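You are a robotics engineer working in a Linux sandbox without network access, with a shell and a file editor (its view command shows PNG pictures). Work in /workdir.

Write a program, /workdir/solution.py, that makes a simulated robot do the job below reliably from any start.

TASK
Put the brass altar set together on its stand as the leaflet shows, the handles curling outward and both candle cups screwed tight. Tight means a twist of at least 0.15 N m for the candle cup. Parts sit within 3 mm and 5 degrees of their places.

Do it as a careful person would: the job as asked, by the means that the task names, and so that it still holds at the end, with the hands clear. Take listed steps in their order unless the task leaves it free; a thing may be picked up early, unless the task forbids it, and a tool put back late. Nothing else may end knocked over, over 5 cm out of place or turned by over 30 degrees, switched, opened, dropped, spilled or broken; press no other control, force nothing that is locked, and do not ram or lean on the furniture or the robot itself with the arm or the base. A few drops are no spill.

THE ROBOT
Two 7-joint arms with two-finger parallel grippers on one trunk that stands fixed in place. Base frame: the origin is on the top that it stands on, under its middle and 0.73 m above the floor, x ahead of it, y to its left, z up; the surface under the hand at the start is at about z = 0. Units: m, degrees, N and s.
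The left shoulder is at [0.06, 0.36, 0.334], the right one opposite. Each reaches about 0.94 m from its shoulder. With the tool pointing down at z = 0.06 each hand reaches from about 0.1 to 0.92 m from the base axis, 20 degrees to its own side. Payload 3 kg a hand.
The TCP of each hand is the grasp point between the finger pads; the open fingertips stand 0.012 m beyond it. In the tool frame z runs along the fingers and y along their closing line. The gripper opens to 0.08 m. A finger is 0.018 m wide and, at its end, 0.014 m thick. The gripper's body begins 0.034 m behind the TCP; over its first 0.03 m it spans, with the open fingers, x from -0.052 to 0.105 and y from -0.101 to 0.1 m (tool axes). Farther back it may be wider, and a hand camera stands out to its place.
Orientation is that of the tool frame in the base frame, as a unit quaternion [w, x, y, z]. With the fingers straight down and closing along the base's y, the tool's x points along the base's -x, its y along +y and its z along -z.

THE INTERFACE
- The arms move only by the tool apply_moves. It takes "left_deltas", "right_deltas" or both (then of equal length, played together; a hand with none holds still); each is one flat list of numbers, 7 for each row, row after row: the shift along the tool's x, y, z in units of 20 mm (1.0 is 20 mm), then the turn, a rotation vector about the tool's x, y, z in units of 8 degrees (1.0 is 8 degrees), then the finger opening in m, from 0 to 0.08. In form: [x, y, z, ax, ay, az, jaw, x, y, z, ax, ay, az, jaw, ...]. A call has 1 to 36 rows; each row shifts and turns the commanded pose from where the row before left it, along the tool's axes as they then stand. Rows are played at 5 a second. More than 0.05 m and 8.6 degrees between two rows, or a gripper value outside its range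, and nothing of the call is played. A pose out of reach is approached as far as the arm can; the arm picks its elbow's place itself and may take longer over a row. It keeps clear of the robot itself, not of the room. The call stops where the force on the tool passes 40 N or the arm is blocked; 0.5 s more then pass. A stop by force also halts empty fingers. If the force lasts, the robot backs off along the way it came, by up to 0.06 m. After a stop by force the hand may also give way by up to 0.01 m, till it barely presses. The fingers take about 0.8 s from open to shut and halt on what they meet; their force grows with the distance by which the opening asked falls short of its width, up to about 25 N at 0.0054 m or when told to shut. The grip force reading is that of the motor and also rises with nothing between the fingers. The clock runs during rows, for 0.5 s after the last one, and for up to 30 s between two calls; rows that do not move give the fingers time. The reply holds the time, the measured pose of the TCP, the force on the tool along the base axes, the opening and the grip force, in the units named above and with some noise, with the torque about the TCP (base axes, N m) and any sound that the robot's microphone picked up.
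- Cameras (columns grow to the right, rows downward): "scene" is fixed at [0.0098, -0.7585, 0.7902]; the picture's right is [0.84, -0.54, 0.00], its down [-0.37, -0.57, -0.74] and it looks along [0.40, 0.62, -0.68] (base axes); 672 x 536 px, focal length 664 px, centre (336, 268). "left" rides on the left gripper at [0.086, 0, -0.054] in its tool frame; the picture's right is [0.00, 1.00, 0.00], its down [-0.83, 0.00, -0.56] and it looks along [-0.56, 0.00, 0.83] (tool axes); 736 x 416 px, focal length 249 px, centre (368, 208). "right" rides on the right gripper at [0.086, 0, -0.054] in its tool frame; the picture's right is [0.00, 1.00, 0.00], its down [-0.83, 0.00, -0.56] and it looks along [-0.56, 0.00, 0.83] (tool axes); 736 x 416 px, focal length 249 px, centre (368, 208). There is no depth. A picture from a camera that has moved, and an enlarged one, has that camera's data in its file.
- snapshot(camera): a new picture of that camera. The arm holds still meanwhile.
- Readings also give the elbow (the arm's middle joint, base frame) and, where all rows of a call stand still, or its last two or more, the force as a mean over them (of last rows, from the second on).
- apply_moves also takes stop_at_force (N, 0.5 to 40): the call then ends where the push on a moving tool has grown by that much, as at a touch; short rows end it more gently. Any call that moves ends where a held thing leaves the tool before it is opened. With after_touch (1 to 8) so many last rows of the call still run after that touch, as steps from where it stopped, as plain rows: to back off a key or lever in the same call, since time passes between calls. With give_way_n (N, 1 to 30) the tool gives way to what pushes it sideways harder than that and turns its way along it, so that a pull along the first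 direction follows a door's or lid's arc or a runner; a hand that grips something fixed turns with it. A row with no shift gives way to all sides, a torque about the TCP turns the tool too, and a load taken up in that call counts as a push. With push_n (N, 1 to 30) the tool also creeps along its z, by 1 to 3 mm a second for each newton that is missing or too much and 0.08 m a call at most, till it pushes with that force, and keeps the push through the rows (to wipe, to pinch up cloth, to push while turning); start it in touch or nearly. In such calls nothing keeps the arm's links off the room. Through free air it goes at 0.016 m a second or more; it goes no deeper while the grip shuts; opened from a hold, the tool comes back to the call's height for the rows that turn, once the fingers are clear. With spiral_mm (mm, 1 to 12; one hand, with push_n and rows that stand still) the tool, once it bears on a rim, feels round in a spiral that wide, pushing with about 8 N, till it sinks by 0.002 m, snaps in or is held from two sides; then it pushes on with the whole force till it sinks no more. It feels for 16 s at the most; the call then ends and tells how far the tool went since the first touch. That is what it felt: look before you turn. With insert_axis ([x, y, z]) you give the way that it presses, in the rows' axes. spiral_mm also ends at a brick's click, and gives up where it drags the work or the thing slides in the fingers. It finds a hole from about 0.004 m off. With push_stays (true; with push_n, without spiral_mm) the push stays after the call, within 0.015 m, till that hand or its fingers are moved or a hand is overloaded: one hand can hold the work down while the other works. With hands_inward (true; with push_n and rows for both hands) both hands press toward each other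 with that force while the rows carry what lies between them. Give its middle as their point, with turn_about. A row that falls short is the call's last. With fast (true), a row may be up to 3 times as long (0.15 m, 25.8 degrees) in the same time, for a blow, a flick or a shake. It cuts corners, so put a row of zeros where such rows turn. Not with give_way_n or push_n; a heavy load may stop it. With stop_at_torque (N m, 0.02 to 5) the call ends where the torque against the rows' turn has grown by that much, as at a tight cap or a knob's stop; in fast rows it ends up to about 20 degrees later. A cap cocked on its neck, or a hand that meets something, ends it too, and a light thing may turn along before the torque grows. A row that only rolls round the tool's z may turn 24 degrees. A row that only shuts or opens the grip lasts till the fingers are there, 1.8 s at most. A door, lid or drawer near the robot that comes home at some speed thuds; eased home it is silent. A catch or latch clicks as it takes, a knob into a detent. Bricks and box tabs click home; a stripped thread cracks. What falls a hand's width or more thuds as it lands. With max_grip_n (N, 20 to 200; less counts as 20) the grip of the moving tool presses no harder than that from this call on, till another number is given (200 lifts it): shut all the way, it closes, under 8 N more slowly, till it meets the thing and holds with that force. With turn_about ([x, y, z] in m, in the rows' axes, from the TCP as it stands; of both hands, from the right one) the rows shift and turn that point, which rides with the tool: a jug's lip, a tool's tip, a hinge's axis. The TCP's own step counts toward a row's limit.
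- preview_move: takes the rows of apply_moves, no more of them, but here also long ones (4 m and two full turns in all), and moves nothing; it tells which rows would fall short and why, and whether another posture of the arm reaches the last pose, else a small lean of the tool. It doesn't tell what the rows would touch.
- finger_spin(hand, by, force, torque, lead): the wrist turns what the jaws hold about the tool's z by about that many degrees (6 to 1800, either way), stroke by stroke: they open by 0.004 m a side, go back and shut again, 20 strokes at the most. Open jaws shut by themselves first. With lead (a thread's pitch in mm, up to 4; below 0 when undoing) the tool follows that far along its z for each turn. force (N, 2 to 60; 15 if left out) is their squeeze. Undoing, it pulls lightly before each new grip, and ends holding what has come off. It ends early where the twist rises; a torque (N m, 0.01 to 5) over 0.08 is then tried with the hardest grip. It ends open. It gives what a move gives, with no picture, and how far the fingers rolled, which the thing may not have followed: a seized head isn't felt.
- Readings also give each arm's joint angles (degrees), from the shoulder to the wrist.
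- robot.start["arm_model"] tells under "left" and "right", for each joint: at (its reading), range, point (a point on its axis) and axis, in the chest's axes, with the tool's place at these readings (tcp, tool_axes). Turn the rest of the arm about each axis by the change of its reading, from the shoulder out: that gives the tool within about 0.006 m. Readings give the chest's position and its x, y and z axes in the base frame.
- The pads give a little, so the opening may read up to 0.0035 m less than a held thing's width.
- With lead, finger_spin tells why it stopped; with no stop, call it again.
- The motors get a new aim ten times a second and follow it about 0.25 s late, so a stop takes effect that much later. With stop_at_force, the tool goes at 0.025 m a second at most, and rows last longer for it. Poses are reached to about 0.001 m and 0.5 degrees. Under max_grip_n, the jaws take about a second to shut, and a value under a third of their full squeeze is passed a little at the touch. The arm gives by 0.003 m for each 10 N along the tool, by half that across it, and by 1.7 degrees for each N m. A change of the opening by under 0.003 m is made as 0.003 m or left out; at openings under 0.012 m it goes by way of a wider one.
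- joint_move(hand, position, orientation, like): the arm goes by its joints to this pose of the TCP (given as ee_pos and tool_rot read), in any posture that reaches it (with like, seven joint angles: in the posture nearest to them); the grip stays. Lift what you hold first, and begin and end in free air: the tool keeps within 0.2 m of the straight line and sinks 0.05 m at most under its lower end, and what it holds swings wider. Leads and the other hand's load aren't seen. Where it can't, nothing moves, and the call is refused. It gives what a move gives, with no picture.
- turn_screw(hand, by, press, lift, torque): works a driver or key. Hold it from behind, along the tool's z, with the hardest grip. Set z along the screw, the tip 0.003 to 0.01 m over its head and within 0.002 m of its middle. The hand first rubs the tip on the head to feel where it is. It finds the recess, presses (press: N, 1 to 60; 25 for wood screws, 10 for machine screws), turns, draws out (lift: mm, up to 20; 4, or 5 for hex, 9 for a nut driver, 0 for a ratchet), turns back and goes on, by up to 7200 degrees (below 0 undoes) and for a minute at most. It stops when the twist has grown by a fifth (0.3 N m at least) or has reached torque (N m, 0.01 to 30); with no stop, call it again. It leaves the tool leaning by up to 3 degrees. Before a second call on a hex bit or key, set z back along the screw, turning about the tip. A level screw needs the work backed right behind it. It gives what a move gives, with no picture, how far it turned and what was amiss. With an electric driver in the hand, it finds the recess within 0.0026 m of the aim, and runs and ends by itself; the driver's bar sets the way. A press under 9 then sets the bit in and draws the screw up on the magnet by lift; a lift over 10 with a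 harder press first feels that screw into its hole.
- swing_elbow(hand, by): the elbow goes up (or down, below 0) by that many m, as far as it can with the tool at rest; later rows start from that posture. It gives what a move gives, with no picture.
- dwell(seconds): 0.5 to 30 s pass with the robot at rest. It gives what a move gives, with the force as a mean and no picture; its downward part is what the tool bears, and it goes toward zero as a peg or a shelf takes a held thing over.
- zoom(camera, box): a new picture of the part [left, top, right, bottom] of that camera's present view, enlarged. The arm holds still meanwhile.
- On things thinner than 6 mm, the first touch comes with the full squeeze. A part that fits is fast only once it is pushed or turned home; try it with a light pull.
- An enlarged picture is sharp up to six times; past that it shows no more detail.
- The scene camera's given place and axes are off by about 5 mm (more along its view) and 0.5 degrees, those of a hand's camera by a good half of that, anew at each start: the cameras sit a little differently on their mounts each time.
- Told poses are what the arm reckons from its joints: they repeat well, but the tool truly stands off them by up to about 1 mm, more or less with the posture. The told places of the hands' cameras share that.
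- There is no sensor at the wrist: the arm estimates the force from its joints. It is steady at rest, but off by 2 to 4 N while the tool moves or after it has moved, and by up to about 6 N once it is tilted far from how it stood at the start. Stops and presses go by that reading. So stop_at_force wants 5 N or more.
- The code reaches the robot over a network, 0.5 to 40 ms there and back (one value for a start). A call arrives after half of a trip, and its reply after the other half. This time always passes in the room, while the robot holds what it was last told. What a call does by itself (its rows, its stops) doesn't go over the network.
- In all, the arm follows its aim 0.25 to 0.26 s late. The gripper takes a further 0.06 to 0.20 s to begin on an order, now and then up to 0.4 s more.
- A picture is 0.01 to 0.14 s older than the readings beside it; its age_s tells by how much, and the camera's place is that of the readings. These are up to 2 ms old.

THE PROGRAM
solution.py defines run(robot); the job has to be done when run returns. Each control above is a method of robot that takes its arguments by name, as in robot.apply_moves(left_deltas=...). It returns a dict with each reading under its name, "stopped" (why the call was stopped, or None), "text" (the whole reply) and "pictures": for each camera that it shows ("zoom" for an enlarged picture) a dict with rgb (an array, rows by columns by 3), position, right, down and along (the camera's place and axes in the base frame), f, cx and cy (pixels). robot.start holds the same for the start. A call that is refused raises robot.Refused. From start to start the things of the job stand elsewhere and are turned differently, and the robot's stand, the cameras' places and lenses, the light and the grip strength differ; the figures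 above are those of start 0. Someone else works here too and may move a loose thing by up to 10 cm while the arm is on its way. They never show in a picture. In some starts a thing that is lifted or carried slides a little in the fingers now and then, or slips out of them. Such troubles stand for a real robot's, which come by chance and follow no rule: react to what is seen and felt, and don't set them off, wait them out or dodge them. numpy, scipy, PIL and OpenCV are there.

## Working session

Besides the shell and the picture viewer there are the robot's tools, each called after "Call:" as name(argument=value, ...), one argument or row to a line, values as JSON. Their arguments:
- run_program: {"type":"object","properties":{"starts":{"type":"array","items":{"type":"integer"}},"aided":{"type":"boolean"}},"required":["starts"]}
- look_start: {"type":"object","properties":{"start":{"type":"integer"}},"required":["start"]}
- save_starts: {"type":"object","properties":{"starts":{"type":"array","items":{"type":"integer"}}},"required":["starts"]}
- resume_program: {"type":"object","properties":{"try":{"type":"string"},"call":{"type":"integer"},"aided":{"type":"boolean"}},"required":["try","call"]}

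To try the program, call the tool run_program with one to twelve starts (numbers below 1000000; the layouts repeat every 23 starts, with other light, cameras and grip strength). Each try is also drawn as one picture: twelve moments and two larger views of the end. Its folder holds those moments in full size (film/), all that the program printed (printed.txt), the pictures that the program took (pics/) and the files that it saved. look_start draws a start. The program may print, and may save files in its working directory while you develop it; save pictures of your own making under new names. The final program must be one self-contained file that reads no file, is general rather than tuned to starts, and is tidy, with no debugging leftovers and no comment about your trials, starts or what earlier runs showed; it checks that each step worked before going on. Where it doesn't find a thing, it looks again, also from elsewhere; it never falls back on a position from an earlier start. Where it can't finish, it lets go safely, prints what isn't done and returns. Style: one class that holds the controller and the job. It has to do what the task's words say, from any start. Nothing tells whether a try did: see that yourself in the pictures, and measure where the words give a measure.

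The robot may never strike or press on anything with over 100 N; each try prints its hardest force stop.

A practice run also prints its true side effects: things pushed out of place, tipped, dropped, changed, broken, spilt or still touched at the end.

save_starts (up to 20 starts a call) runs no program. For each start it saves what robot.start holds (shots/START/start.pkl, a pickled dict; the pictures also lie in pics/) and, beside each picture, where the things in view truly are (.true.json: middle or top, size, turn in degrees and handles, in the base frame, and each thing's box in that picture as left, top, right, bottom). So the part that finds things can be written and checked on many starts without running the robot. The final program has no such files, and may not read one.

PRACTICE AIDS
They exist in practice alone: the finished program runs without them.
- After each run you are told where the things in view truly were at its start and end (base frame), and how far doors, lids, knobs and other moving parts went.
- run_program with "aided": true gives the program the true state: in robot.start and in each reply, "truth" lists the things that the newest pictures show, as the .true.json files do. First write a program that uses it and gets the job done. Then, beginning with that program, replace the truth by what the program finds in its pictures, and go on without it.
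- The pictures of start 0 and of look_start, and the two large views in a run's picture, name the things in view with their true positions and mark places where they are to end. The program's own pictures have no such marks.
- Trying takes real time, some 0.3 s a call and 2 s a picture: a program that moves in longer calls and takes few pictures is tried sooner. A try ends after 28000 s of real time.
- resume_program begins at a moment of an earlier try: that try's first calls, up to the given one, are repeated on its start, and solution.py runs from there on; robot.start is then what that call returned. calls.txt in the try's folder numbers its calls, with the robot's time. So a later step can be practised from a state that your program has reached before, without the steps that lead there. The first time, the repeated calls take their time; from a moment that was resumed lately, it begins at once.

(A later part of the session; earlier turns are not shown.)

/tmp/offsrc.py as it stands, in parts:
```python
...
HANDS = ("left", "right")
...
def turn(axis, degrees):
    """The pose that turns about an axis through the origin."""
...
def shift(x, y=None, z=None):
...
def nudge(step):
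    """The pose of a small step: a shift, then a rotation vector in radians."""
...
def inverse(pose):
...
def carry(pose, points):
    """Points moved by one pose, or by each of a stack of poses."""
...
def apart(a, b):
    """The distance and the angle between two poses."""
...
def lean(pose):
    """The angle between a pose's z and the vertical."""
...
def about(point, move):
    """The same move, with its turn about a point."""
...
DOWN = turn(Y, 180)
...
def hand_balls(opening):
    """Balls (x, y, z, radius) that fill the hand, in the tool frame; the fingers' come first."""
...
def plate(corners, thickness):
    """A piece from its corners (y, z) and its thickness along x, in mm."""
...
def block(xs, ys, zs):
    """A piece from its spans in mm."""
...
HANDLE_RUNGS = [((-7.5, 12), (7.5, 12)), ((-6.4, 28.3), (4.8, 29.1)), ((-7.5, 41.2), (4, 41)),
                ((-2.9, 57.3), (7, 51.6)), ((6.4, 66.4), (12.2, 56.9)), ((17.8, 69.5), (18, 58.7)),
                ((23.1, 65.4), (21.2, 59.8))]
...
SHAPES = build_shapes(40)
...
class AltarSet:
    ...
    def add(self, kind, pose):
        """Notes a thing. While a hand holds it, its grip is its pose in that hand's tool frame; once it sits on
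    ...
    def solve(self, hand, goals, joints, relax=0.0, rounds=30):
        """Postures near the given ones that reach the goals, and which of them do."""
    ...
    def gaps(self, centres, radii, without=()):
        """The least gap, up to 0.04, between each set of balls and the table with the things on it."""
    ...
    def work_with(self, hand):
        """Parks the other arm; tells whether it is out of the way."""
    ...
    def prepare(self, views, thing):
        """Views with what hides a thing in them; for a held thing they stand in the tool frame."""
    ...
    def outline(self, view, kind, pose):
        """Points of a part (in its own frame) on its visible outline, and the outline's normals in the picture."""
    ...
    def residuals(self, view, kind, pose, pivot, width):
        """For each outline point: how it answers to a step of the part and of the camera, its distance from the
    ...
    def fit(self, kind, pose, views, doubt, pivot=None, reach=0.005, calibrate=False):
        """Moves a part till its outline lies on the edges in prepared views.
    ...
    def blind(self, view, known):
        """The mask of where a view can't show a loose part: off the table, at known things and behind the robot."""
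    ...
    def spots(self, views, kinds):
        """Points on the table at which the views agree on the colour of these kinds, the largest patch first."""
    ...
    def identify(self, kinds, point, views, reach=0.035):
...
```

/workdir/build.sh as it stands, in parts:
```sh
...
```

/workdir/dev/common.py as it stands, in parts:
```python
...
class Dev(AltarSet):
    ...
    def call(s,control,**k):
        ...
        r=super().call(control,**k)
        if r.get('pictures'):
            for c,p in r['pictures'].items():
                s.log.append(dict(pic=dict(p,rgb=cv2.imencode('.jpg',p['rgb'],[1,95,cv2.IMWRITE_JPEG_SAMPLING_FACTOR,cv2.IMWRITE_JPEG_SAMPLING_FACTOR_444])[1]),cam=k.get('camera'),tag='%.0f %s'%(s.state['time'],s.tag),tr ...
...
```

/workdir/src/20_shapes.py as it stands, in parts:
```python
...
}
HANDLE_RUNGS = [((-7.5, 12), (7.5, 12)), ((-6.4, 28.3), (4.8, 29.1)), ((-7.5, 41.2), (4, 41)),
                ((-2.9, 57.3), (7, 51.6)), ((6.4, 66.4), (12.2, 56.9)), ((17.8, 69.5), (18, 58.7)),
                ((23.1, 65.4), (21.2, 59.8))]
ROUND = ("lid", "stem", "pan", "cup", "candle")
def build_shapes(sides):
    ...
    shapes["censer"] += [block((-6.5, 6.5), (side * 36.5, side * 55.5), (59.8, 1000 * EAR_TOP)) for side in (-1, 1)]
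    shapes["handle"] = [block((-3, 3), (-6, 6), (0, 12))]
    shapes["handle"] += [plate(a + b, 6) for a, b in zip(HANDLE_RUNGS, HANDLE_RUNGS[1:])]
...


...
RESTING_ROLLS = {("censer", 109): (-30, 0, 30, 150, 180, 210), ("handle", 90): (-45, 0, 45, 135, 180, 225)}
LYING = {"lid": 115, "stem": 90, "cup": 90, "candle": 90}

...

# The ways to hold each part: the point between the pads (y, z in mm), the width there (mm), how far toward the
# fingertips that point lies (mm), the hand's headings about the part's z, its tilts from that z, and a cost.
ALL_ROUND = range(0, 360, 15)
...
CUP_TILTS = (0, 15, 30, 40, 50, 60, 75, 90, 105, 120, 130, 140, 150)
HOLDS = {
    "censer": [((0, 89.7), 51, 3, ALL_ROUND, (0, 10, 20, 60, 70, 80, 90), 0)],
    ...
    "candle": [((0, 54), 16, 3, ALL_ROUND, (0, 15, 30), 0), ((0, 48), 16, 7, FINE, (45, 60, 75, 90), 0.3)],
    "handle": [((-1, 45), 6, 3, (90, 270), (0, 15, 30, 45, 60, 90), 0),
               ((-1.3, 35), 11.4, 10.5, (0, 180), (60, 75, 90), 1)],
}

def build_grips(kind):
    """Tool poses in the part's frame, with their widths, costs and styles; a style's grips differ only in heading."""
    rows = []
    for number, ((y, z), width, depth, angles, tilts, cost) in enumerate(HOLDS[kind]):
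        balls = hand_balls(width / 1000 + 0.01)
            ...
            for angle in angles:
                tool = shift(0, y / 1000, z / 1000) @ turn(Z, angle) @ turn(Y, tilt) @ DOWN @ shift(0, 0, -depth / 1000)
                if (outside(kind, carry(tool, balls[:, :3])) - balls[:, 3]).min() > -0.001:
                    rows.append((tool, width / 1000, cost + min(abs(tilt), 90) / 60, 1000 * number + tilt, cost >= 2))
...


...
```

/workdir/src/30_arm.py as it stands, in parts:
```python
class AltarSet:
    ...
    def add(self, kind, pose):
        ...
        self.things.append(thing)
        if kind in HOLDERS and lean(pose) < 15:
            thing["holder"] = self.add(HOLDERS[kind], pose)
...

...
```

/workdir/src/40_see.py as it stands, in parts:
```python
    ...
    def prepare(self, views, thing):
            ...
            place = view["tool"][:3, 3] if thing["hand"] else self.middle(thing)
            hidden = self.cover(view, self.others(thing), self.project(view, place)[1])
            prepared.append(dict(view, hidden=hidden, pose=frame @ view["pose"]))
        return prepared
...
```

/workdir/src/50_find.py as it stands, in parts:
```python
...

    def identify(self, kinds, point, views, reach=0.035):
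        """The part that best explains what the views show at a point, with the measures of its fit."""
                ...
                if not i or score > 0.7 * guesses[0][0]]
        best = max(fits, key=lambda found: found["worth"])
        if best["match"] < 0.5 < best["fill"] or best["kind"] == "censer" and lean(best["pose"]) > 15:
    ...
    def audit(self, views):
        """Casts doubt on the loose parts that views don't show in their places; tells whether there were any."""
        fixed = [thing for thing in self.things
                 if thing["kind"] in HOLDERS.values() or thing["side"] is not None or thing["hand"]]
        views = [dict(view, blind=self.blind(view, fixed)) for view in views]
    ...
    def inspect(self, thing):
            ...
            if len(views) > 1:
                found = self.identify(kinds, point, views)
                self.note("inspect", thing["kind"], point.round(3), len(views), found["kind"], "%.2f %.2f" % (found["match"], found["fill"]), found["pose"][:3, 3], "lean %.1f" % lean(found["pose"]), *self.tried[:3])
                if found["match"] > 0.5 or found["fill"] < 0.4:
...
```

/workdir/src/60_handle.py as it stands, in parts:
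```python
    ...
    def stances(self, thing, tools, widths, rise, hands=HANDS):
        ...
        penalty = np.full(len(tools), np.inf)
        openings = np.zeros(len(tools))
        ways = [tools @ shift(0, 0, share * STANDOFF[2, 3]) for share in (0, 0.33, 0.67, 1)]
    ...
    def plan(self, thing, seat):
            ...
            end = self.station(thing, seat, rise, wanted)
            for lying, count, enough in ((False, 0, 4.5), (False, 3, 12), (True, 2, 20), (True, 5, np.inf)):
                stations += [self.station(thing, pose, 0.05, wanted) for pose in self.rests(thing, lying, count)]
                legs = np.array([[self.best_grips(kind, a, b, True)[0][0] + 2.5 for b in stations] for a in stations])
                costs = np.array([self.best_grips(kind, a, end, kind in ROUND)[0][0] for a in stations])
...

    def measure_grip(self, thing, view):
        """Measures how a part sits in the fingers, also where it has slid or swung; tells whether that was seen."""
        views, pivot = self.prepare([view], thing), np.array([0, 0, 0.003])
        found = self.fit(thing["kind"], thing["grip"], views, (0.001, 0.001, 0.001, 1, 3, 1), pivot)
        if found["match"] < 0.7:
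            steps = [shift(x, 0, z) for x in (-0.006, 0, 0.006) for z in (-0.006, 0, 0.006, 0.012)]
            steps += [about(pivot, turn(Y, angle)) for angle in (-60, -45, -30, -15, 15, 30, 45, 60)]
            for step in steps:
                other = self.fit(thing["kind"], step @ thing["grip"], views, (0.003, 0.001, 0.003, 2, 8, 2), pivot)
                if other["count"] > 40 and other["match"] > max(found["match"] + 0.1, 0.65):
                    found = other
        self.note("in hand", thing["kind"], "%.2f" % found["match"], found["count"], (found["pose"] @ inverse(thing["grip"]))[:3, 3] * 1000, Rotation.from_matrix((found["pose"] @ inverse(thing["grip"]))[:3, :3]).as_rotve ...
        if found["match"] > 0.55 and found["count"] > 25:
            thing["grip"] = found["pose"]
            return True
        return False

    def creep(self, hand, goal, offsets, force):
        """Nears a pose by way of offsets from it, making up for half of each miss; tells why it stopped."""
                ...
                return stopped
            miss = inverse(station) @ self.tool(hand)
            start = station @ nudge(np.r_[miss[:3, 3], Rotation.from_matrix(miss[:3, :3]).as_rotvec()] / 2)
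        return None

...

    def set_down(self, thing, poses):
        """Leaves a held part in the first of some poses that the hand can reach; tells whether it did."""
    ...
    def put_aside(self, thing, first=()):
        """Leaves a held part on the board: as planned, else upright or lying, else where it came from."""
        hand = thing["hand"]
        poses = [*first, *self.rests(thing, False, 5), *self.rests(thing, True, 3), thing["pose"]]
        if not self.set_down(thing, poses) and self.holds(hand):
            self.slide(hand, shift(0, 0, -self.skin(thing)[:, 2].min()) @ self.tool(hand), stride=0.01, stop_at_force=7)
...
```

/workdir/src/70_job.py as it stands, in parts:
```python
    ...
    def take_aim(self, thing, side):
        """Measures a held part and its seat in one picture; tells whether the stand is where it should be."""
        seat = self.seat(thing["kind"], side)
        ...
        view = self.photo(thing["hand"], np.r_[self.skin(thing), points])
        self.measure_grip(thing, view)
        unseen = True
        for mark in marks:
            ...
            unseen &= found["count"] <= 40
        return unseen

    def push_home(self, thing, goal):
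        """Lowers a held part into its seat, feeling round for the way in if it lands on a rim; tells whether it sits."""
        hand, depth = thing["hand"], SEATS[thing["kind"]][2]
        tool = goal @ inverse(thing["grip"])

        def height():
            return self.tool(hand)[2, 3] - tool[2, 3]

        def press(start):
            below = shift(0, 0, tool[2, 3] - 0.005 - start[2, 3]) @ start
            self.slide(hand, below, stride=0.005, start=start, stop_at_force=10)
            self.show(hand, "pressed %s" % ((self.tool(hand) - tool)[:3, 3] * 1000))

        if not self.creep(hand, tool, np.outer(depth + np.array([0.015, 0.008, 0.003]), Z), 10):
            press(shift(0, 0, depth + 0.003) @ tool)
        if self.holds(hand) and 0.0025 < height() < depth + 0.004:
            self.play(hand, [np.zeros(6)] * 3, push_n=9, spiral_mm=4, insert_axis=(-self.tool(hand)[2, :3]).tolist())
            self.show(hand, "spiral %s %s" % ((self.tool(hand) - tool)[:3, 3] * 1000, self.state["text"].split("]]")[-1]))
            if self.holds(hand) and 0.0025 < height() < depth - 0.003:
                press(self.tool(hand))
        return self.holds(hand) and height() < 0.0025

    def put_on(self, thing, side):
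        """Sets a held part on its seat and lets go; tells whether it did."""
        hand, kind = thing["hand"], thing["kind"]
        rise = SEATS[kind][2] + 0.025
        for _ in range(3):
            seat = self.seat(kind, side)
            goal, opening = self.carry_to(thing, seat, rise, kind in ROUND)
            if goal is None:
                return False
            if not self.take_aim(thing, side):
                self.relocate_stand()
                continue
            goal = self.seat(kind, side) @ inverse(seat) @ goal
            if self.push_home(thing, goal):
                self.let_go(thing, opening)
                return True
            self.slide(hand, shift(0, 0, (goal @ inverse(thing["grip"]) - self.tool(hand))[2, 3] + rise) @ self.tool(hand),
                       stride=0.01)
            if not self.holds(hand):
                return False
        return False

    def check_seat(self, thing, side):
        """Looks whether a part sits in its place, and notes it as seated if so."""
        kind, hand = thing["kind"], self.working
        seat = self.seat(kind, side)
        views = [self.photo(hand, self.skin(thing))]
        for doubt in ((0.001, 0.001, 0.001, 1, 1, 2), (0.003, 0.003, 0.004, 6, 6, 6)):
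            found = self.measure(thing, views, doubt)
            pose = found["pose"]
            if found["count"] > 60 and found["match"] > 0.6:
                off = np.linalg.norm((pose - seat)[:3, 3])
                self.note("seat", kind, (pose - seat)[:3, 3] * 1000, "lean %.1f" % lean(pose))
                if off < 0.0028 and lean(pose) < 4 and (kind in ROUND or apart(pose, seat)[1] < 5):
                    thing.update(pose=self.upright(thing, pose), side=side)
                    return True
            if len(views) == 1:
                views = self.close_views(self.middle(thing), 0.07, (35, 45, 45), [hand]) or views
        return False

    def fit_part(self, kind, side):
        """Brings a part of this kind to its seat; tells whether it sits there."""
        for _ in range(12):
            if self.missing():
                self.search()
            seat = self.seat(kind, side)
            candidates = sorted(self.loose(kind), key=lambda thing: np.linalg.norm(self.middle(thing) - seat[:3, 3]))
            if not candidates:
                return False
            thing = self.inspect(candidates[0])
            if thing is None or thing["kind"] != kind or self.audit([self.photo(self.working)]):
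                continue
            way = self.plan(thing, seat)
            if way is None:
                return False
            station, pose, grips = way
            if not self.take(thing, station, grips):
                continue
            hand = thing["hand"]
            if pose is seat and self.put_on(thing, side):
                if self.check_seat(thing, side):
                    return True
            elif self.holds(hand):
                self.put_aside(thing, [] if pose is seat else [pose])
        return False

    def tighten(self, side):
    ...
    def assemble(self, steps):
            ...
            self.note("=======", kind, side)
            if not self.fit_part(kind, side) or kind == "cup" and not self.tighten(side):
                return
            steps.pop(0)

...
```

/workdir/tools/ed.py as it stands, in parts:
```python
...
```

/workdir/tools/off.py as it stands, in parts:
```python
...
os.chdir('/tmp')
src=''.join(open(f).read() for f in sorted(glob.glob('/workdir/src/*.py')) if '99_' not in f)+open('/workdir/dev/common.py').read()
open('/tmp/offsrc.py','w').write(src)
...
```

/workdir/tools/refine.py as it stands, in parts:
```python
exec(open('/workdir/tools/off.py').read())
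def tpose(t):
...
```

View /workdir/pics/m1.png

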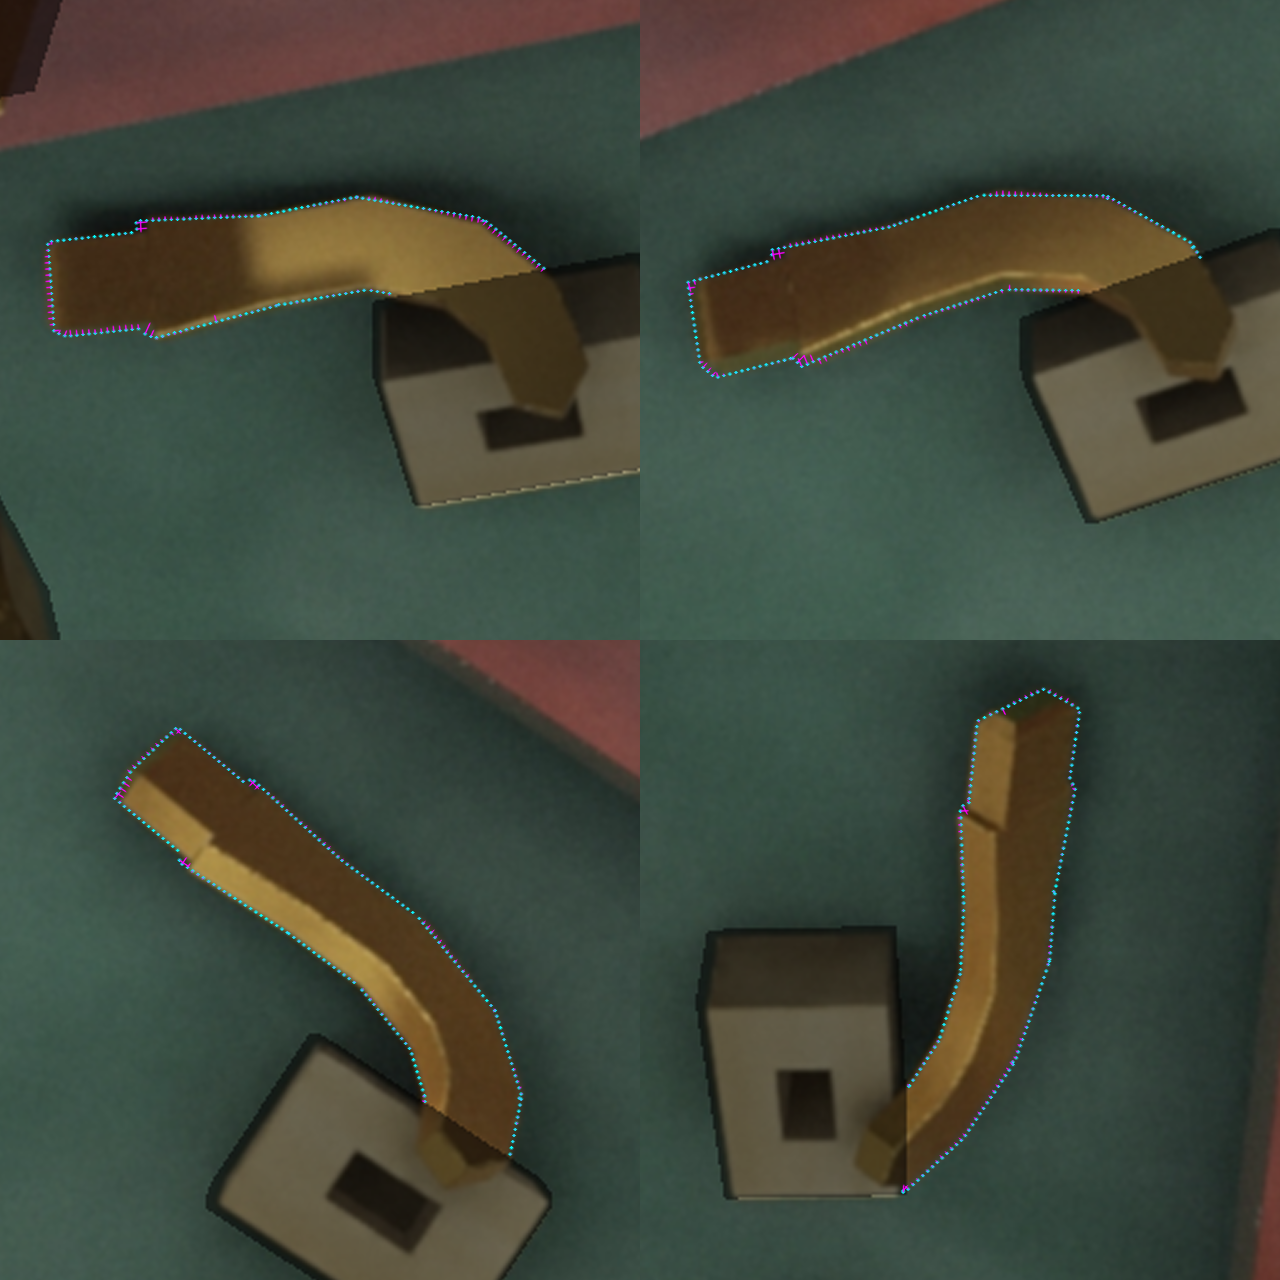

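```bash
cd /workdir && cat > /tmp/t27.py <<'E'
exec(open('/workdir/tools/off.py').read())
from scipy.optimize import least_squares
sets=[]
for s,side,t0,t1 in ((2,1,186,195.3),(2,-1,230,241.3),(4,1,249,262.3),(4,1,296,305.4),(4,-1,570,580.4),(9,1,190,201),(9,-1,232,246)):
    b,L=replay(23,s,t1+1); c=[t for t in b.loose('handle') if np.sign(t['pose'][1,3])==side]
    E=[e for e in L if t0<=e['read']['time']<=t1 and e['pic']['f']>400]
    if not c or len(E)<2: print('skip',s,side,len(E)); continue
    th=c[0]; V=b.prepare([mkview(b,e) for e in E],th)
    f=b.fit('handle',th['pose'],V,(.002,.002,.002,5,5,5))
    print(s,side,len(V),'%.2f'%f['match'],f['pose'][:3,3]*1000,Rotation.from_matrix((inverse(th['pose'])@f['pose'])[:3,:3]).as_rotvec(degrees=True))
    sets.append([b,V,th['pose'].copy(),True])
b,L=replay(23,4,700); b.things=[t for t in b.things if not(t['kind']=='handle' and t['side'] is None)]
V=between(b,L,657,677.2)[:6]
for v in V: v['blind']=b.blind(v,b.things)
f=b.identify(['handle'],np.array([.427,.045,.02]),V); th=b.add('handle',f['pose']); sets.append([b,b.prepare(V,th),f['pose'],False])
p0=np.r_[np.array(HANDLE_RUNGS).ravel(),-6,6,0,6,6]
def shape(p):
    R=p[:-5].reshape(-1,2,2); R=[tuple(map(tuple,r)) for r in R]
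    return [block((-p[-2]/2,p[-2]/2),(p[-5],p[-4]),(p[-3],12.5))]+[plate(a+c,p[-1]) for a,c in zip(R,R[1:])]
def basis():
    A=np.concatenate(shape(p0)); return [(np.concatenate(shape(p0+np.eye(len(p0))[i]))-A) for i in range(len(p0))]
p=p0.copy(); B=np.array(basis())
for it in range(6):
    SHAPES['handle']=shape(p); corners=np.concatenate(SHAPES['handle'])
    rows=[];errs=[];ws=[]
    nv=sum(len(s[1]) for s in sets); N=len(p)+6*len(sets)+3*nv; k=0
    for j,(b,V,pose,up) in enumerate(sets):
        for v in V:
            pts,n=b.outline(v,'handle',pose)
            if len(pts)>3:
                r=b.residuals(v,'handle',pose,carry(pose,np.array([[0,0,.04]]))[0],.001)
                # weights of the two corners of the edge each point lies on
                W=np.zeros((len(pts),len(corners))); best=np.full(len(pts),9.)
                for q in range(0,len(corners),8):
                    for a in range(q,q+8):
                        for c in range(a+1,q+8):
                            d=corners[c]-corners[a]; t=np.clip((pts-corners[a])@d/(d@d),0,1); e=np.linalg.norm(corners[a]+t[:,None]*d-pts,axis=1)
                            m=e<best-1e-9; W[m]=0; W[m,a]=1-t[m]; W[m,c]=t[m]; best[m]=e[m]
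                push=r[:,:3]@pose[:3,:3]
                J=np.zeros((len(pts),N)); J[:,:len(p)]=np.einsum('nc,pck,nk->np',W,B,push)
                J[:,len(p)+6*j:len(p)+6*j+6]=r[:,:6]; o=len(p)+6*len(sets)+3*k; J[:,o:o+3]=-r[:,:3]
                rows.append(J); errs.append(r[:,12]); ws.append(r[:,13]/(1+(r[:,12]/(.0008 if it<3 else .0004))**2)**2/.0008**2)
            k+=1
    J=np.concatenate(rows); e=np.concatenate(errs); w=np.concatenate(ws)
    sig=np.r_[[1.5]*len(p),np.concatenate([[.002,.002,.0004,1e-5,1e-5,.02] if s[3] else [.002]*3+[.05]*3 for s in sets]),[3e-4]*(3*nv)]
    H=J.T@(J*w[:,None])+np.diag(sig**-2.); g=J.T@(w*e); g[:len(p)]-=(p-p0)/1.5**2
    d=np.linalg.solve(H,g); p+=d[:len(p)]; k=0
    for j,s in enumerate(sets):
        s[2]=about(carry(s[2],np.array([[0,0,.04]]))[0],nudge(d[len(p)+6*j:len(p)+6*j+6]))@s[2]
        for v in s[1]: o=len(p)+6*len(sets)+3*k; v['pose']=shift(d[o:o+3]*.5)@v['pose']; k+=1
    print(it,'%.3f'%(np.median(np.abs(e))*1000),p[-5:])
print(p[:-5].reshape(-1,4).round(1).tolist()); print([s[2][:3,3]*1000 for s in sets])
E
python3 /tmp/t27.py
```

```text
2 1 2 0.99 [451.143  70.466  13.354] [ 0.007 -0.692 -0.22 ]
2 -1 2 0.88 [450.59  -78.933  14.07 ] [-0.03   0.212 -0.255]
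4 1 3 0.96 [450.676  69.764  14.276] [ 0.346 -0.573 -0.229]
4 1 3 0.96 [451.672  70.541  14.108] [ 1.105 -1.328  0.384]
4 -1 3 0.86 [450.848 -80.105  14.449] [ 0.681  0.778 -0.255]
9 1 3 0.92 [449.861  69.72   14.193] [0.139 0.141 0.02 ]
9 -1 3 0.93 [449.306 -80.431  13.826] [ 0.625 -0.712 -0.742]
0 0.177 [-5.727  6.14  -0.089  6.128  6.021]
1 0.100 [-5.574  6.212 -0.18   6.22   6.042]
2 0.093 [-5.514  6.223 -0.233  6.289  6.069]
3 0.087 [-5.445  6.375 -0.401  6.265  6.057]
4 0.082 [-5.426  6.417 -0.489  6.269  6.049]
5 0.082 [-5.455  6.422 -0.527  6.246  6.05 ]
[[-7.3, 12.9, 8.0, 13.2], [-6.5, 28.6, 4.9, 28.9], [-7.7, 42.4, 3.8, 41.3], [-2.9, 56.9, 6.8, 51.6], [5.9, 66.0, 12.0, 56.8], [17.3, 69.0, 18.8, 59.0], [22.9, 65.3, 21.0, 59.8]]
[array([450.387,  70.64 ,  13.538]), array([450.568, -79.23 ,  14.244]), array([450.264,  69.585,  14.602]), array([450.165,  69.634,  14.584]), array([450.101, -79.615,  14.747]), array([449.889,  69.733,  14.488]), array([450.01 , -79.979,  14.111]), array([418.936,  12.329,  19.782])]
```

```bash
cd /workdir && python3 - <<'E'
import sys; sys.path.insert(0,'/workdir/tools')
from ed import *
sub('20_shapes.py','''HANDLE_RUNGS = [((-7.5, 12), (7.5, 12)), ((-6.4, 28.3), (4.8, 29.1)), ((-7.5, 41.2), (4, 41)),
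                ((-2.9, 57.3), (7, 51.6)), ((6.4, 66.4), (12.2, 56.9)), ((17.8, 69.5), (18, 58.7)),
                ((23.1, 65.4), (21.2, 59.8))]''','''HANDLE_RUNGS = [((-7.6, 13.3), (7.6, 13.3)), ((-6.9, 28.9), (4.5, 29.2)), ((-8.1, 42.7), (3.4, 41.6)),
                ((-3.3, 57.2), (6.4, 51.9)), ((5.5, 66.3), (11.6, 57.1)), ((16.9, 69.3), (18.4, 59.3)),
                ((22.5, 65.6), (20.6, 60.1))]''')
sub('20_shapes.py','[block((-3, 3), (-6, 6), (0, 12))]','[block((-3, 3), (-5.8, 5.8), (0, 13.3))]')
sub('20_shapes.py','''# The ways to hold each part: the point between the pads (y, z in mm), the width there (mm), how far toward the
# fingertips that point lies (mm), the hand's headings about the part's z, its tilts from that z, and a cost.''','''# The ways to hold each part: the point between the pads (y, z in mm) with the part's slant there, the width (mm), how
# far toward the fingertips that point lies (mm), the hand's headings about the part, its tilts from it, and a cost.''')
s=open('/workdir/src/20_shapes.py').read()
import re
a=s.index('HOLDS = {'); c=s.index('def build_grips')
s=s[:a]+re.sub(r'\(\((0), ([\d.]+)\),',r'((\1, \2, 0),',s[a:c])+s[c:]
open('/workdir/src/20_shapes.py','w').write(s)
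sub('20_shapes.py','''    "handle": [((-1, 45), 6, 3, (90, 270), (0, 15, 30, 45, 60, 90), 0),
               ((-1.3, 35), 11.4, 10.5, (0, 180), (60, 75, 90), 1)],''','''    "handle": [((-1.5, 45, 0), 6, 3, (90, 270), (0, 15, 30, 45, 60, 90), 0),
               ((-1.5, 45, 0), 6, 7, (90, 270), (30, 45, 60, 75, 90), 2),
               ((-0.6, 47, 17), 11.5, 11, (0, 180), (75, 90), 2), ((3, 56, 35), 11.5, 11, (0, 180), (75, 90), 2),
               ((-0.6, 47, 17), 11.5, 6, (0, 180), (60, 75, 90), 2)],''')
sub('20_shapes.py','((y, z), width, depth,','((y, z, slant), width, depth,')
sub('20_shapes.py','''                tool = shift(0, y / 1000, z / 1000) @ turn(Z, angle) @ turn(Y, tilt) @ DOWN @ shift(0, 0, -depth / 1000)
''','''                tool = (shift(0, y / 1000, z / 1000) @ turn(X, -slant) @ turn(Z, angle) @ turn(Y, tilt) @ DOWN
                        @ shift(0, 0, -depth / 1000))
''')
sub('30_arm.py','if kind in HOLDERS and lean(pose) < 15:','if kind in HOLDERS and lean(pose) < 15 and pose[2, 3] < 2 * BOARD:')
sub('40_see.py','''            hidden = self.cover(view, self.others(thing), self.project(view, place)[1])
''','''            others = [other for other in self.others(thing) if not thing["hand"] or other["kind"] not in WOODEN]
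            hidden = self.cover(view, others, self.project(view, place)[1])
''')
sub('20_shapes.py','''TABLE = ''','''WOODEN = tuple(HOLDERS.values())
TABLE = ''')
sub('50_find.py','''        fixed = [thing for thing in self.things
                 if thing["kind"] in HOLDERS.values() or thing["side"] is not None or thing["hand"]]''','''        fixed = [thing for thing in self.things if thing["kind"] in WOODEN or thing["side"] is not None or thing["hand"]]''')
sub('50_find.py','''    def identify(self, kinds, point, views, reach=0.035):''','''    def identify(self, kinds, point, views, reach=0.035, expected=()):''')
sub('50_find.py','''        best = max(fits, key''','''        fits += [self.trial(thing["kind"], thing["pose"], views) for thing in expected]
        best = max(fits, key''')
sub('50_find.py','found = self.identify(kinds, point, views)\n','found = self.identify(kinds, point, views, expected=[thing])\n')
method('60_handle.py','measure_grip','''
    def measure_grip(self, thing, view):
        """Measures how a part sits in the fingers, also where it has slid or swung."""
        views, pivot = self.prepare([view], thing), np.array([0, 0, 0.003])
        found = self.fit(thing["kind"], thing["grip"], views, (0.001, 0.001, 0.001, 0.5, 0.3, 0.5), pivot)
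        steps = [np.eye(4)]
        if found["match"] < 0.7:
            steps += [shift(x, 0, z) for x in (-0.006, 0, 0.006) for z in (-0.006, 0, 0.006, 0.012)]
            steps += [about(pivot, turn(Y, angle)) for angle in (-60, -45, -30, -15, 15, 30, 45, 60)]
        for i, step in enumerate(steps):
            doubt = (0.003, 0.001, 0.003, 2, 8, 2) if i else (0.001, 0.001, 0.001, 1, 3, 1)
            other = self.fit(thing["kind"], step @ thing["grip"], views, doubt, pivot)
            if other["count"] > 35 and other["match"] > max(found["match"] + (0.1 if i else 0.04), 0.65):
                found = other
        self.note("in hand", thing["kind"], "%.2f" % found["match"], found["count"], "foot", (found["pose"] - thing["grip"])[:3, 3] * 1000, Rotation.from_matrix((found["pose"] @ inverse(thing["grip"]))[:3, :3]).as_rotvec(degrees=True), "w", self.width(thing["hand"]))
        if found["match"] > 0.55 and found["count"] > 25:
            thing["grip"] = found["pose"]
''')
sub('60_handle.py','''            miss = inverse(station) @ self.tool(hand)
''','''            miss = inverse(station) @ self.tool(hand)
            self.miss = (self.tool(hand) - station)[:3, 3] * 1000
''')
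method('70_job.py','push_home','''
    def push_home(self, thing, goal):
        """Lowers a held part into its seat, feeling round for the way in if it lands on a rim; tells whether it sits."""
        hand, depth = thing["hand"], SEATS[thing["kind"]][2]
        tool = goal @ inverse(thing["grip"])
        stopped = self.creep(hand, tool, np.outer(depth + np.array([0.015, 0.008, 0.003]), Z), 10)
        height, felt = self.tool(hand)[2, 3] - tool[2, 3], False
        for _ in range(6):
            start, before = self.tool(hand), height
            stopped = self.slide(hand, shift(0, 0, -0.007 - height) @ start, stride=0.004, stop_at_force=10)
            height = self.tool(hand)[2, 3] - tool[2, 3]
            self.show(hand, "pressed %s miss %s" % (((self.tool(hand) - tool)[:3, 3] * 1000).round(1), self.miss.round(1)))
            if not self.holds(hand) or height < 0.0025:
                return self.holds(hand) and bool(stopped)
            if before - height < 0.001:
                if felt or height > depth + 0.006:
                    break
                self.play(hand, [np.zeros(6)] * 3, push_n=9, spiral_mm=2.5, insert_axis=(-start[2, :3]).tolist())
                self.show(hand, "spiral %s %s" % ((self.tool(hand) - tool)[:3, 3] * 1000, self.state["text"].split("]]")[-1].replace("\\n", " ")))
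                height, felt = self.tool(hand)[2, 3] - tool[2, 3], True
                if height < 0.0025:
                    return self.holds(hand)
        return False
''')
sub('70_job.py','        stopped = self.creep(hand, tool, np.outer(depth','        self.creep(hand, tool, np.outer(depth')
method('70_job.py','put_on','''
    def put_on(self, thing, side):
        """Sets a held part on its seat and lets go; tells whether it did."""
        hand, kind = thing["hand"], thing["kind"]
        rise = SEATS[kind][2] + 0.025
        for _ in range(4):
            seat = self.seat(kind, side)
            goal, opening = self.carry_to(thing, seat, rise, kind in ROUND)
            if goal is None:
                return False
            if not self.take_aim(thing, side):
                self.relocate_stand()
                continue
            goal = self.seat(kind, side) @ inverse(seat) @ goal
            if self.push_home(thing, goal):
                self.let_go(thing, opening)
                return True
            above = (goal @ inverse(thing["grip"]) - self.tool(hand))[2, 3] + rise
            self.slide(hand, shift(0, 0, above) @ self.tool(hand), stride=0.01)
            if not self.holds(hand):
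                return False
            self.hold_up(thing)
        return False

    def hold_up(self, thing):
        """Measures a held part over bare felt, where all of its outline shows."""
        hand = thing["hand"]
        over = self.tool(hand)
        goals = [shift(spot - over[:3, 3] + (0, 0, height)) @ over for spot in self.free_spots(thing, 3)
                 for height in (0.15, 0.22)]
        if goals and self.reach(hand, goals) is not None and self.holds(hand):
            self.measure_grip(thing, self.photo(hand, self.skin(thing)))
''')
method('70_job.py','check_seat','''
    def check_seat(self, thing, side):
        """Looks whether a part that was felt to sit is in its place, askew there or gone, and notes which."""
        kind, hand = thing["kind"], self.working
        seat = self.seat(kind, side)
        released = thing["pose"]
        thing.update(pose=seat, side=side)

        def in_place(pose):
            offset = (pose - seat)[:3, 3]
            return (np.linalg.norm(offset[:2]) < 0.004 and abs(offset[2]) < 0.0025
                    and (lean(pose) if kind in ROUND else apart(pose, seat)[1]) < 5)

        found = self.measure(thing, [self.photo(hand, self.skin(thing))], (0.0015, 0.0015, 0.001, 1, 1, 2))
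        if found["count"] < 60 or found["match"] < 0.65 or not in_place(found["pose"]):
            views = self.close_views(self.middle(thing), 0.07, (35, 45, 45), [hand])
            found = self.measure(thing, views, (0.0015, 0.0015, 0.001, 1, 1, 2))
            for view in views:
                view["blind"] = self.blind(view, self.others(thing))
            thing["doubtful"] = True
            self.tried = []
            rise = shift(0, 0, min(SEATS[kind][2], 0.015) / 2)
            askew = max((self.trial(kind, pose, views) for pose in (released, rise @ seat, rise @ rise @ seat)),
                        key=lambda other: other["match"])
            filled, whole = self.filling(kind, seat, views)
            thing["doubtful"] = False
            self.note("askew?", "%.2f" % askew["match"], (askew["pose"] - seat)[:3, 3] * 1000, "lean %.1f" % lean(askew["pose"]), "fill %.2f" % (filled / (whole + 1e-9)))
            if askew["match"] > max(0.55, found["match"] + 0.15) and not in_place(askew["pose"]):
                thing.update(pose=askew["pose"], side=None)
            elif found["match"] < 0.45 and filled < 0.55 * whole:
                self.forget(thing)
                return False
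        if thing["side"] is not None and found["match"] > 0.6 and in_place(found["pose"]):
            thing["pose"] = self.upright(thing, found["pose"])
        self.note("seat", kind, thing["side"], (thing["pose"] - seat)[:3, 3] * 1000, "lean %.1f" % lean(found["pose"]))
        return thing["side"] is not None
''')
sub('70_job.py','''        for _ in range(12):
            if self.missing():
''','''        for _ in range(12):
            if self.seated(kind, side):
                return True
            self.settle_doubts()
            if self.missing():
''')
sub('70_job.py','''                if self.check_seat(thing, side):
                    return True
''','''                self.check_seat(thing, side)
''')
sub('70_job.py','''                self.put_aside(thing, [] if pose is seat else [pose])
        return False
''','''                self.put_aside(thing, [] if pose is seat else [pose])
        return self.seated(kind, side) is not None
''')
method('70_job.py','tighten','''
    def spin(self, hand, degrees):
        """Turns a cup with the fingers till it is tight or has turned so far; tells whether it came tight."""
        while abs(degrees) > 10:
            reply = self.call("finger_spin", hand=hand, by=float(np.clip(degrees, -1800, 1800)), force=15, torque=TWIST,
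                              lead=float(np.copysign(PITCH, degrees)))
            self.show(hand, "spun %s " % reply.get("fingers rolled") + reply["text"].split("]]")[-1].replace("\\n", " "))
            if reply["stopped"]:
                return "torque asked for" in reply["stopped"]
            degrees -= np.copysign(max(abs(reply.get("fingers rolled", degrees)), 90), degrees)
            if degrees * reply.get("fingers rolled", 0) < 0:
                break
        return False

    def tighten(self, side):
        """Screws down the cup that stands on a rod; tells whether it is home and tight."""
        cup = self.seated("cup", side)
        home = self.stand["pose"] @ shift(0, side * ROD_Y, CUP_HOME)
        cocked = False
        for _ in range(3):
            station = self.station(cup, cup["pose"], 0.05, GRIPS["cup"]["styles"] == 0)
            ways = [way[1:] for way in self.best_grips("cup", station, station, False) if np.isfinite(way[0])]
            chosen = self.approach(cup, station, ways)
            if chosen is None:
                if self.check_seat(cup, side):
                    continue
                return False
            hand, number = chosen
            if cocked:
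                self.spin(hand, -400)
            tight = self.spin(hand, 2800)
            self.set_jaw(hand, station["openings"][number])
            self.slide(hand, self.tool(hand) @ STANDOFF, stride=0.012)
            cup["pose"] = shift(0, 0, 0.0015) @ home
            views = self.close_views(self.middle(cup), 0.04, (20, 25), [hand])
            found = self.measure(cup, views, (0.002, 0.002, 0.003, 2, 2, 2))
            high = found["match"] > 0.6 and found["pose"][2, 3] > home[2, 3] + 0.002
            if tight and not high:
                cup["pose"] = home
                return True
            cocked = tight
        return False
''')
sub('70_job.py','''            if not self.fit_part(kind, side) or kind == "cup" and not self.tighten(side):
                return
''','''            if not any(self.fit_part(kind, side) and (kind != "cup" or self.tighten(side)) for _ in range(2)):
                return
''')
E
cat > /tmp/t28.py <<'E'
exec(open('/workdir/tools/off.py').read())
b,L=replay(22,21,400)
th=[t for t in b.loose('cup') if lean(t['pose'])>170][0]
print(th['pose'][:3,3],b.board[:3,3])
g=GRIPS['cup']; st=b.station(th,th['pose'],b.clearing(th),g['spare']|True)
tools=th['pose']@g['tools']
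for h in HANDS:
    ok=np.isfinite(st[h][0]); print(h,ok.sum(),np.unique(g['styles'][ok]))
print(np.unique(g['styles'][st['openings']>0],return_counts=True)); print(np.unique(g['styles']))
for p in b.rests(th,True,2):
    s2=b.station(th,p,.05,g['spare']|True)
    print(p[:3,3],[np.unique(g['styles'][np.isfinite(s2[h][0])]).tolist() for h in HANDS]); break
E
python3 /tmp/t28.py
```

```text
[0.456 0.603 0.036] [0.337 0.147 0.012]
left 22 [ 850  860 1850 1860 2150]
right 0 []
(array([ 850,  860, 1850, 1860, 2150]), array([5, 3, 7, 5, 2]))
[-150 -140 -130 -120 -105  -90  -75  -60  -50  -40  -30  -15    0   15   30   40   50   60   75   90  105  120  130  140  150  850  860  870  880  895  910  925  940  950  960  970  985 1000 1015
 1030 1040 1050 1060 1075 1090 1105 1120 1130 1140 1150 1850 1860 1870 1880 1895 1910 1925 1940 1950 2050 2060 2075 2090 2105 2120 2130 2140 2150 2895 2910 2925 2940 2950 3050 3060 3075 3090 3105]
[0.433 0.527 0.026] [[-120, -105, -90, -75, -60, 60, 75, 90, 105, 120, 130, 140, 880, 895, 910, 925, 940, 950, 1050, 1060, 1075, 1090, 1105, 1120, 1130, 1140, 1880, 1895, 1910, 1925, 1940, 1950, 2060, 2075, 2090, 2105, 2120, 2130, 2140, 2895, 2910, 2925, 2940, 2950, 3060, 3075, 3090, 3105], []]
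```

```bash
cd /workdir && cat >> /tmp/t28.py <<'E'
for sty in (140,1140,2130,2140,2150,1860):
    i=np.flatnonzero(g['styles']==sty); balls=hand_balls(.0345)
    gp=b.gaps(carry(tools[i],balls[:,:3]),balls[:,3],[th]); j=i[gp.argmax()]
    c=carry(tools[j],balls[:,:3]); each=b.gaps(c[:,None],balls[:,3:],[th])
    print(sty,(np.sort(gp)[-4:]*1000).round(1),balls[each.argmin()],c[each.argmin()])
E
python3 /tmp/t28.py | tail -6
```

```text
140 [-15.2 -15.2 -15.2 -15.2] [ 0.094  0.    -0.066  0.018] [0.557 0.544 0.003]
1140 [-12.1 -12.1 -12.1 -12.1] [ 0.094  0.    -0.066  0.018] [0.56  0.543 0.006]
2130 [-26.1 -26.1 -26.1 -26.1] [ 0.094  0.    -0.066  0.018] [ 0.571  0.618 -0.008]
2140 [-5.6 -5.6 -5.6 -5.6] [ 0.094  0.    -0.066  0.018] [0.559 0.544 0.012]
2150 [5.1 5.1 5.8 5.8] [ 0.094  0.    -0.066  0.018] [0.426 0.716 0.033]
1860 [4.5 8.2 8.2 8.2] [-0.005 -0.028  0.009  0.004] [0.43  0.593 0.012]
```

```bash
cd /workdir && python3 - <<'E'
import sys; sys.path.insert(0,'/workdir/tools')
from ed import *
sub('20_shapes.py','''LYING = {"lid": 115, "stem": 90, "cup": 90, "candle": 90}''','''LAYING_TILTS = {"censer": (0,), "lid": (0, 115), "stem": (0, 90), "pan": (0,), "cup": (0, 90, 110), "candle": (90,),
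                "handle": (90, -90)}''')
method('60_handle.py','rests','''
    def rests(self, thing, tilt, count):
        """Poses in which a part can be left at a tilt on free spots."""
        kind = thing["kind"]
        turns = [turn(Z, angle) @ turn(Y, tilt) @ shift(-SOLIDS[kind]["middle"])
                 for angle in (range(0, 360, 45) if tilt else [0])]
        return [shift(spot - lowest(kind, turned) * Z) @ turned for spot in self.free_spots(thing, count)
                for turned in turns]
''')
sub('60_handle.py','''            for lying, count, enough in ((False, 0, 4.5), (False, 3, 12), (True, 2, 20), (True, 5, np.inf)):
                stations += [self.station(thing, pose, 0.05, wanted) for pose in self.rests(thing, lying, count)]
''','''            stages = [(0, 0, 4.5), *((tilt, 3, 20) for tilt in LAYING_TILTS[kind]), (0, 0, np.inf)]
            for tilt, count, enough in stages:
                stations += [self.station(thing, pose, 0.05, wanted) for pose in self.rests(thing, tilt, count)]
''')
sub('60_handle.py','''        poses = [*first, *self.rests(thing, False, 5), *self.rests(thing, True, 3), thing["pose"]]
''','''        poses = [*first, *(pose for tilt in LAYING_TILTS[thing["kind"]] for pose in self.rests(thing, tilt, 4))]
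''')
sub('60_handle.py','''as planned, else upright or lying, else where it came from."""''','''as planned, else as it can, else right below the hand."""''')
E
cat > /tmp/t28.py <<'E'
exec(open('/workdir/tools/off.py').read())
def show(b,th,seat):
    t=time.time(); w=b.plan(th,seat); k=th['kind']
    print('==>',k,'%.1fs'%(time.time()-t), None if w is None else (w[1] is seat,w[1][:3,3],round(lean(w[1])),[(h,int(GRIPS[k]['styles'][i])) for h,i in w[2]][:3]))
b,L=replay(22,21,400)
th=[t for t in b.loose('cup') if lean(t['pose'])>170][0]
show(b,th,b.seat('cup',1))
b,L=replay(23,4,700)
th=b.loose('handle')[0]
th['pose'][:3]=np.array([[-0.704,0.703,0.103,0.419],[0.079,-0.066,0.995,0.012],[0.706,0.709,-0.009,0.02]]); th['pose'][:3,:3]=Rotation.from_matrix(th['pose'][:3,:3]).as_matrix()
show(b,th,b.seat('handle',-1))
for tilt in (90,-90):
    th['pose']=b.rests(th,tilt,1)[1]; show(b,th,b.seat('handle',-1))
g=GRIPS['handle']; print(np.unique(g['styles']))
st=b.station(th,b.seat('handle',-1),.038,g['spare']|True)
for h in HANDS: print(h,np.unique(g['styles'][np.isfinite(st[h][0])]))
print(np.unique(g['styles'][st['openings']>0]))
st=b.station(th,th['pose'],.05,g['spare']|True)
print(np.unique(g['styles'][st['openings']>0]))
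E
python3 /tmp/t28.py | grep -v "plan"
```

```text
==> cup 24.6s (False, array([0.452, 0.544, 0.038]), 110, [('left', 1860), ('left', 1850), ('left', 1860)])
==> handle 0.0s None
==> handle 0.0s None
==> handle 3.5s None
[ -90  -60  -45  -30  -15    0   15   30   45   60   90  910  925  940  955  970 1030 1045 1060 1075 1090 1910 1925 2075 2090 2910 2925 3075 3090 3910 3925 3940 4060 4075 4090]
left [ -45  -30  -15    0   15   30  955  970 1030 3940 4060]
right [ -45  -30  -15    0   15   30  955  970 1030 3940 4060]
[ -45  -30  -15    0   15   30  955  970 1030 3940 4060]
[1910 2090 2910 3090]
```

```bash
cd /workdir && python3 - <<'E'
import sys; sys.path.insert(0,'/workdir/tools')
from ed import *
sub('60_handle.py','''"""Measures how a part sits in the fingers, also where it has slid or swung."""''','''"""Measures how a part sits in the fingers, also where it has slid or swung; tells whether it has stayed put."""''')
sub('60_handle.py','''        if found["match"] > 0.55 and found["count"] > 25:
            thing["grip"] = found["pose"]
''','''        distance, angle = apart(thing["grip"], found["pose"])
        if found["match"] < 0.55 or found["count"] < 25:
            return True
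        thing["grip"] = found["pose"]
        return distance < 0.006 and angle < 6
''')
method('60_handle.py','set_down','''
    def set_down(self, thing, pose):
        """Leaves a held part in a pose on the board; tells whether it did."""
        hand = thing["hand"]
        for _ in range(3):
            goal, opening = self.carry_to(thing, pose, 0.05, thing["kind"] in ROUND or not lean(pose))
            if goal is None:
                return False
            if self.measure_grip(thing, self.photo(hand, self.skin(thing))):
                tool = goal @ inverse(thing["grip"])
                self.creep(hand, tool, np.outer((0.008, -0.004), Z), 7)
                self.show(hand, "set down %s" % ((self.tool(hand) - tool)[:3, 3] * 1000))
                if self.holds(hand):
                    self.let_go(thing, opening)
                    return True
        return False
''')
sub('60_handle.py','if not self.set_down(thing, poses) and self.holds(hand):','if not any(self.holds(hand) and self.set_down(thing, pose) for pose in poses) and self.holds(hand):')
sub('70_job.py','''        """Measures a held part and its seat in one picture; tells whether the stand is where it should be."""''','''        """Measures a held part and its seat in one picture; tells whether both are about where they were."""''')
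sub('70_job.py','''        self.measure_grip(thing, view)
        unseen''','''        if not self.measure_grip(thing, view):
            return False
        unseen''')
sub('70_job.py','''        return unseen
''','''        if not unseen:
            self.relocate_stand()
        return unseen
''')
sub('70_job.py','''                self.relocate_stand()
                continue''','''                continue''')
sub('60_handle.py','''        hand = thing["hand"]
        aligned =''','''        hand = thing["hand"]
        aligned =''')
E
cat >> dev/common.py <<'E'
E
python3 - <<'E'
s=open('/workdir/dev/common.py').read()
s=s.replace("""        if r.get('pictures'):
""","""        if r.get('truth'):
            s.truth=r['truth']
        if r.get('pictures'):
""")
open('/workdir/dev/common.py','w').write(s)
E
cat > dev/full.py <<'E'
def job(b):
    b.run()
    if b.truth:
        b.visit('left',b.stand['pose'][:3,3]+.1*Z,0,50,.35); b.photo('left')
        P('TRUTH',[(t['name'].split()[-1],t['centre'],t['tilt']) for t in b.truth if kindof(t)])
        b.work_with('right')
E
./build.sh dev/full.py
```

```text
(no output)
```

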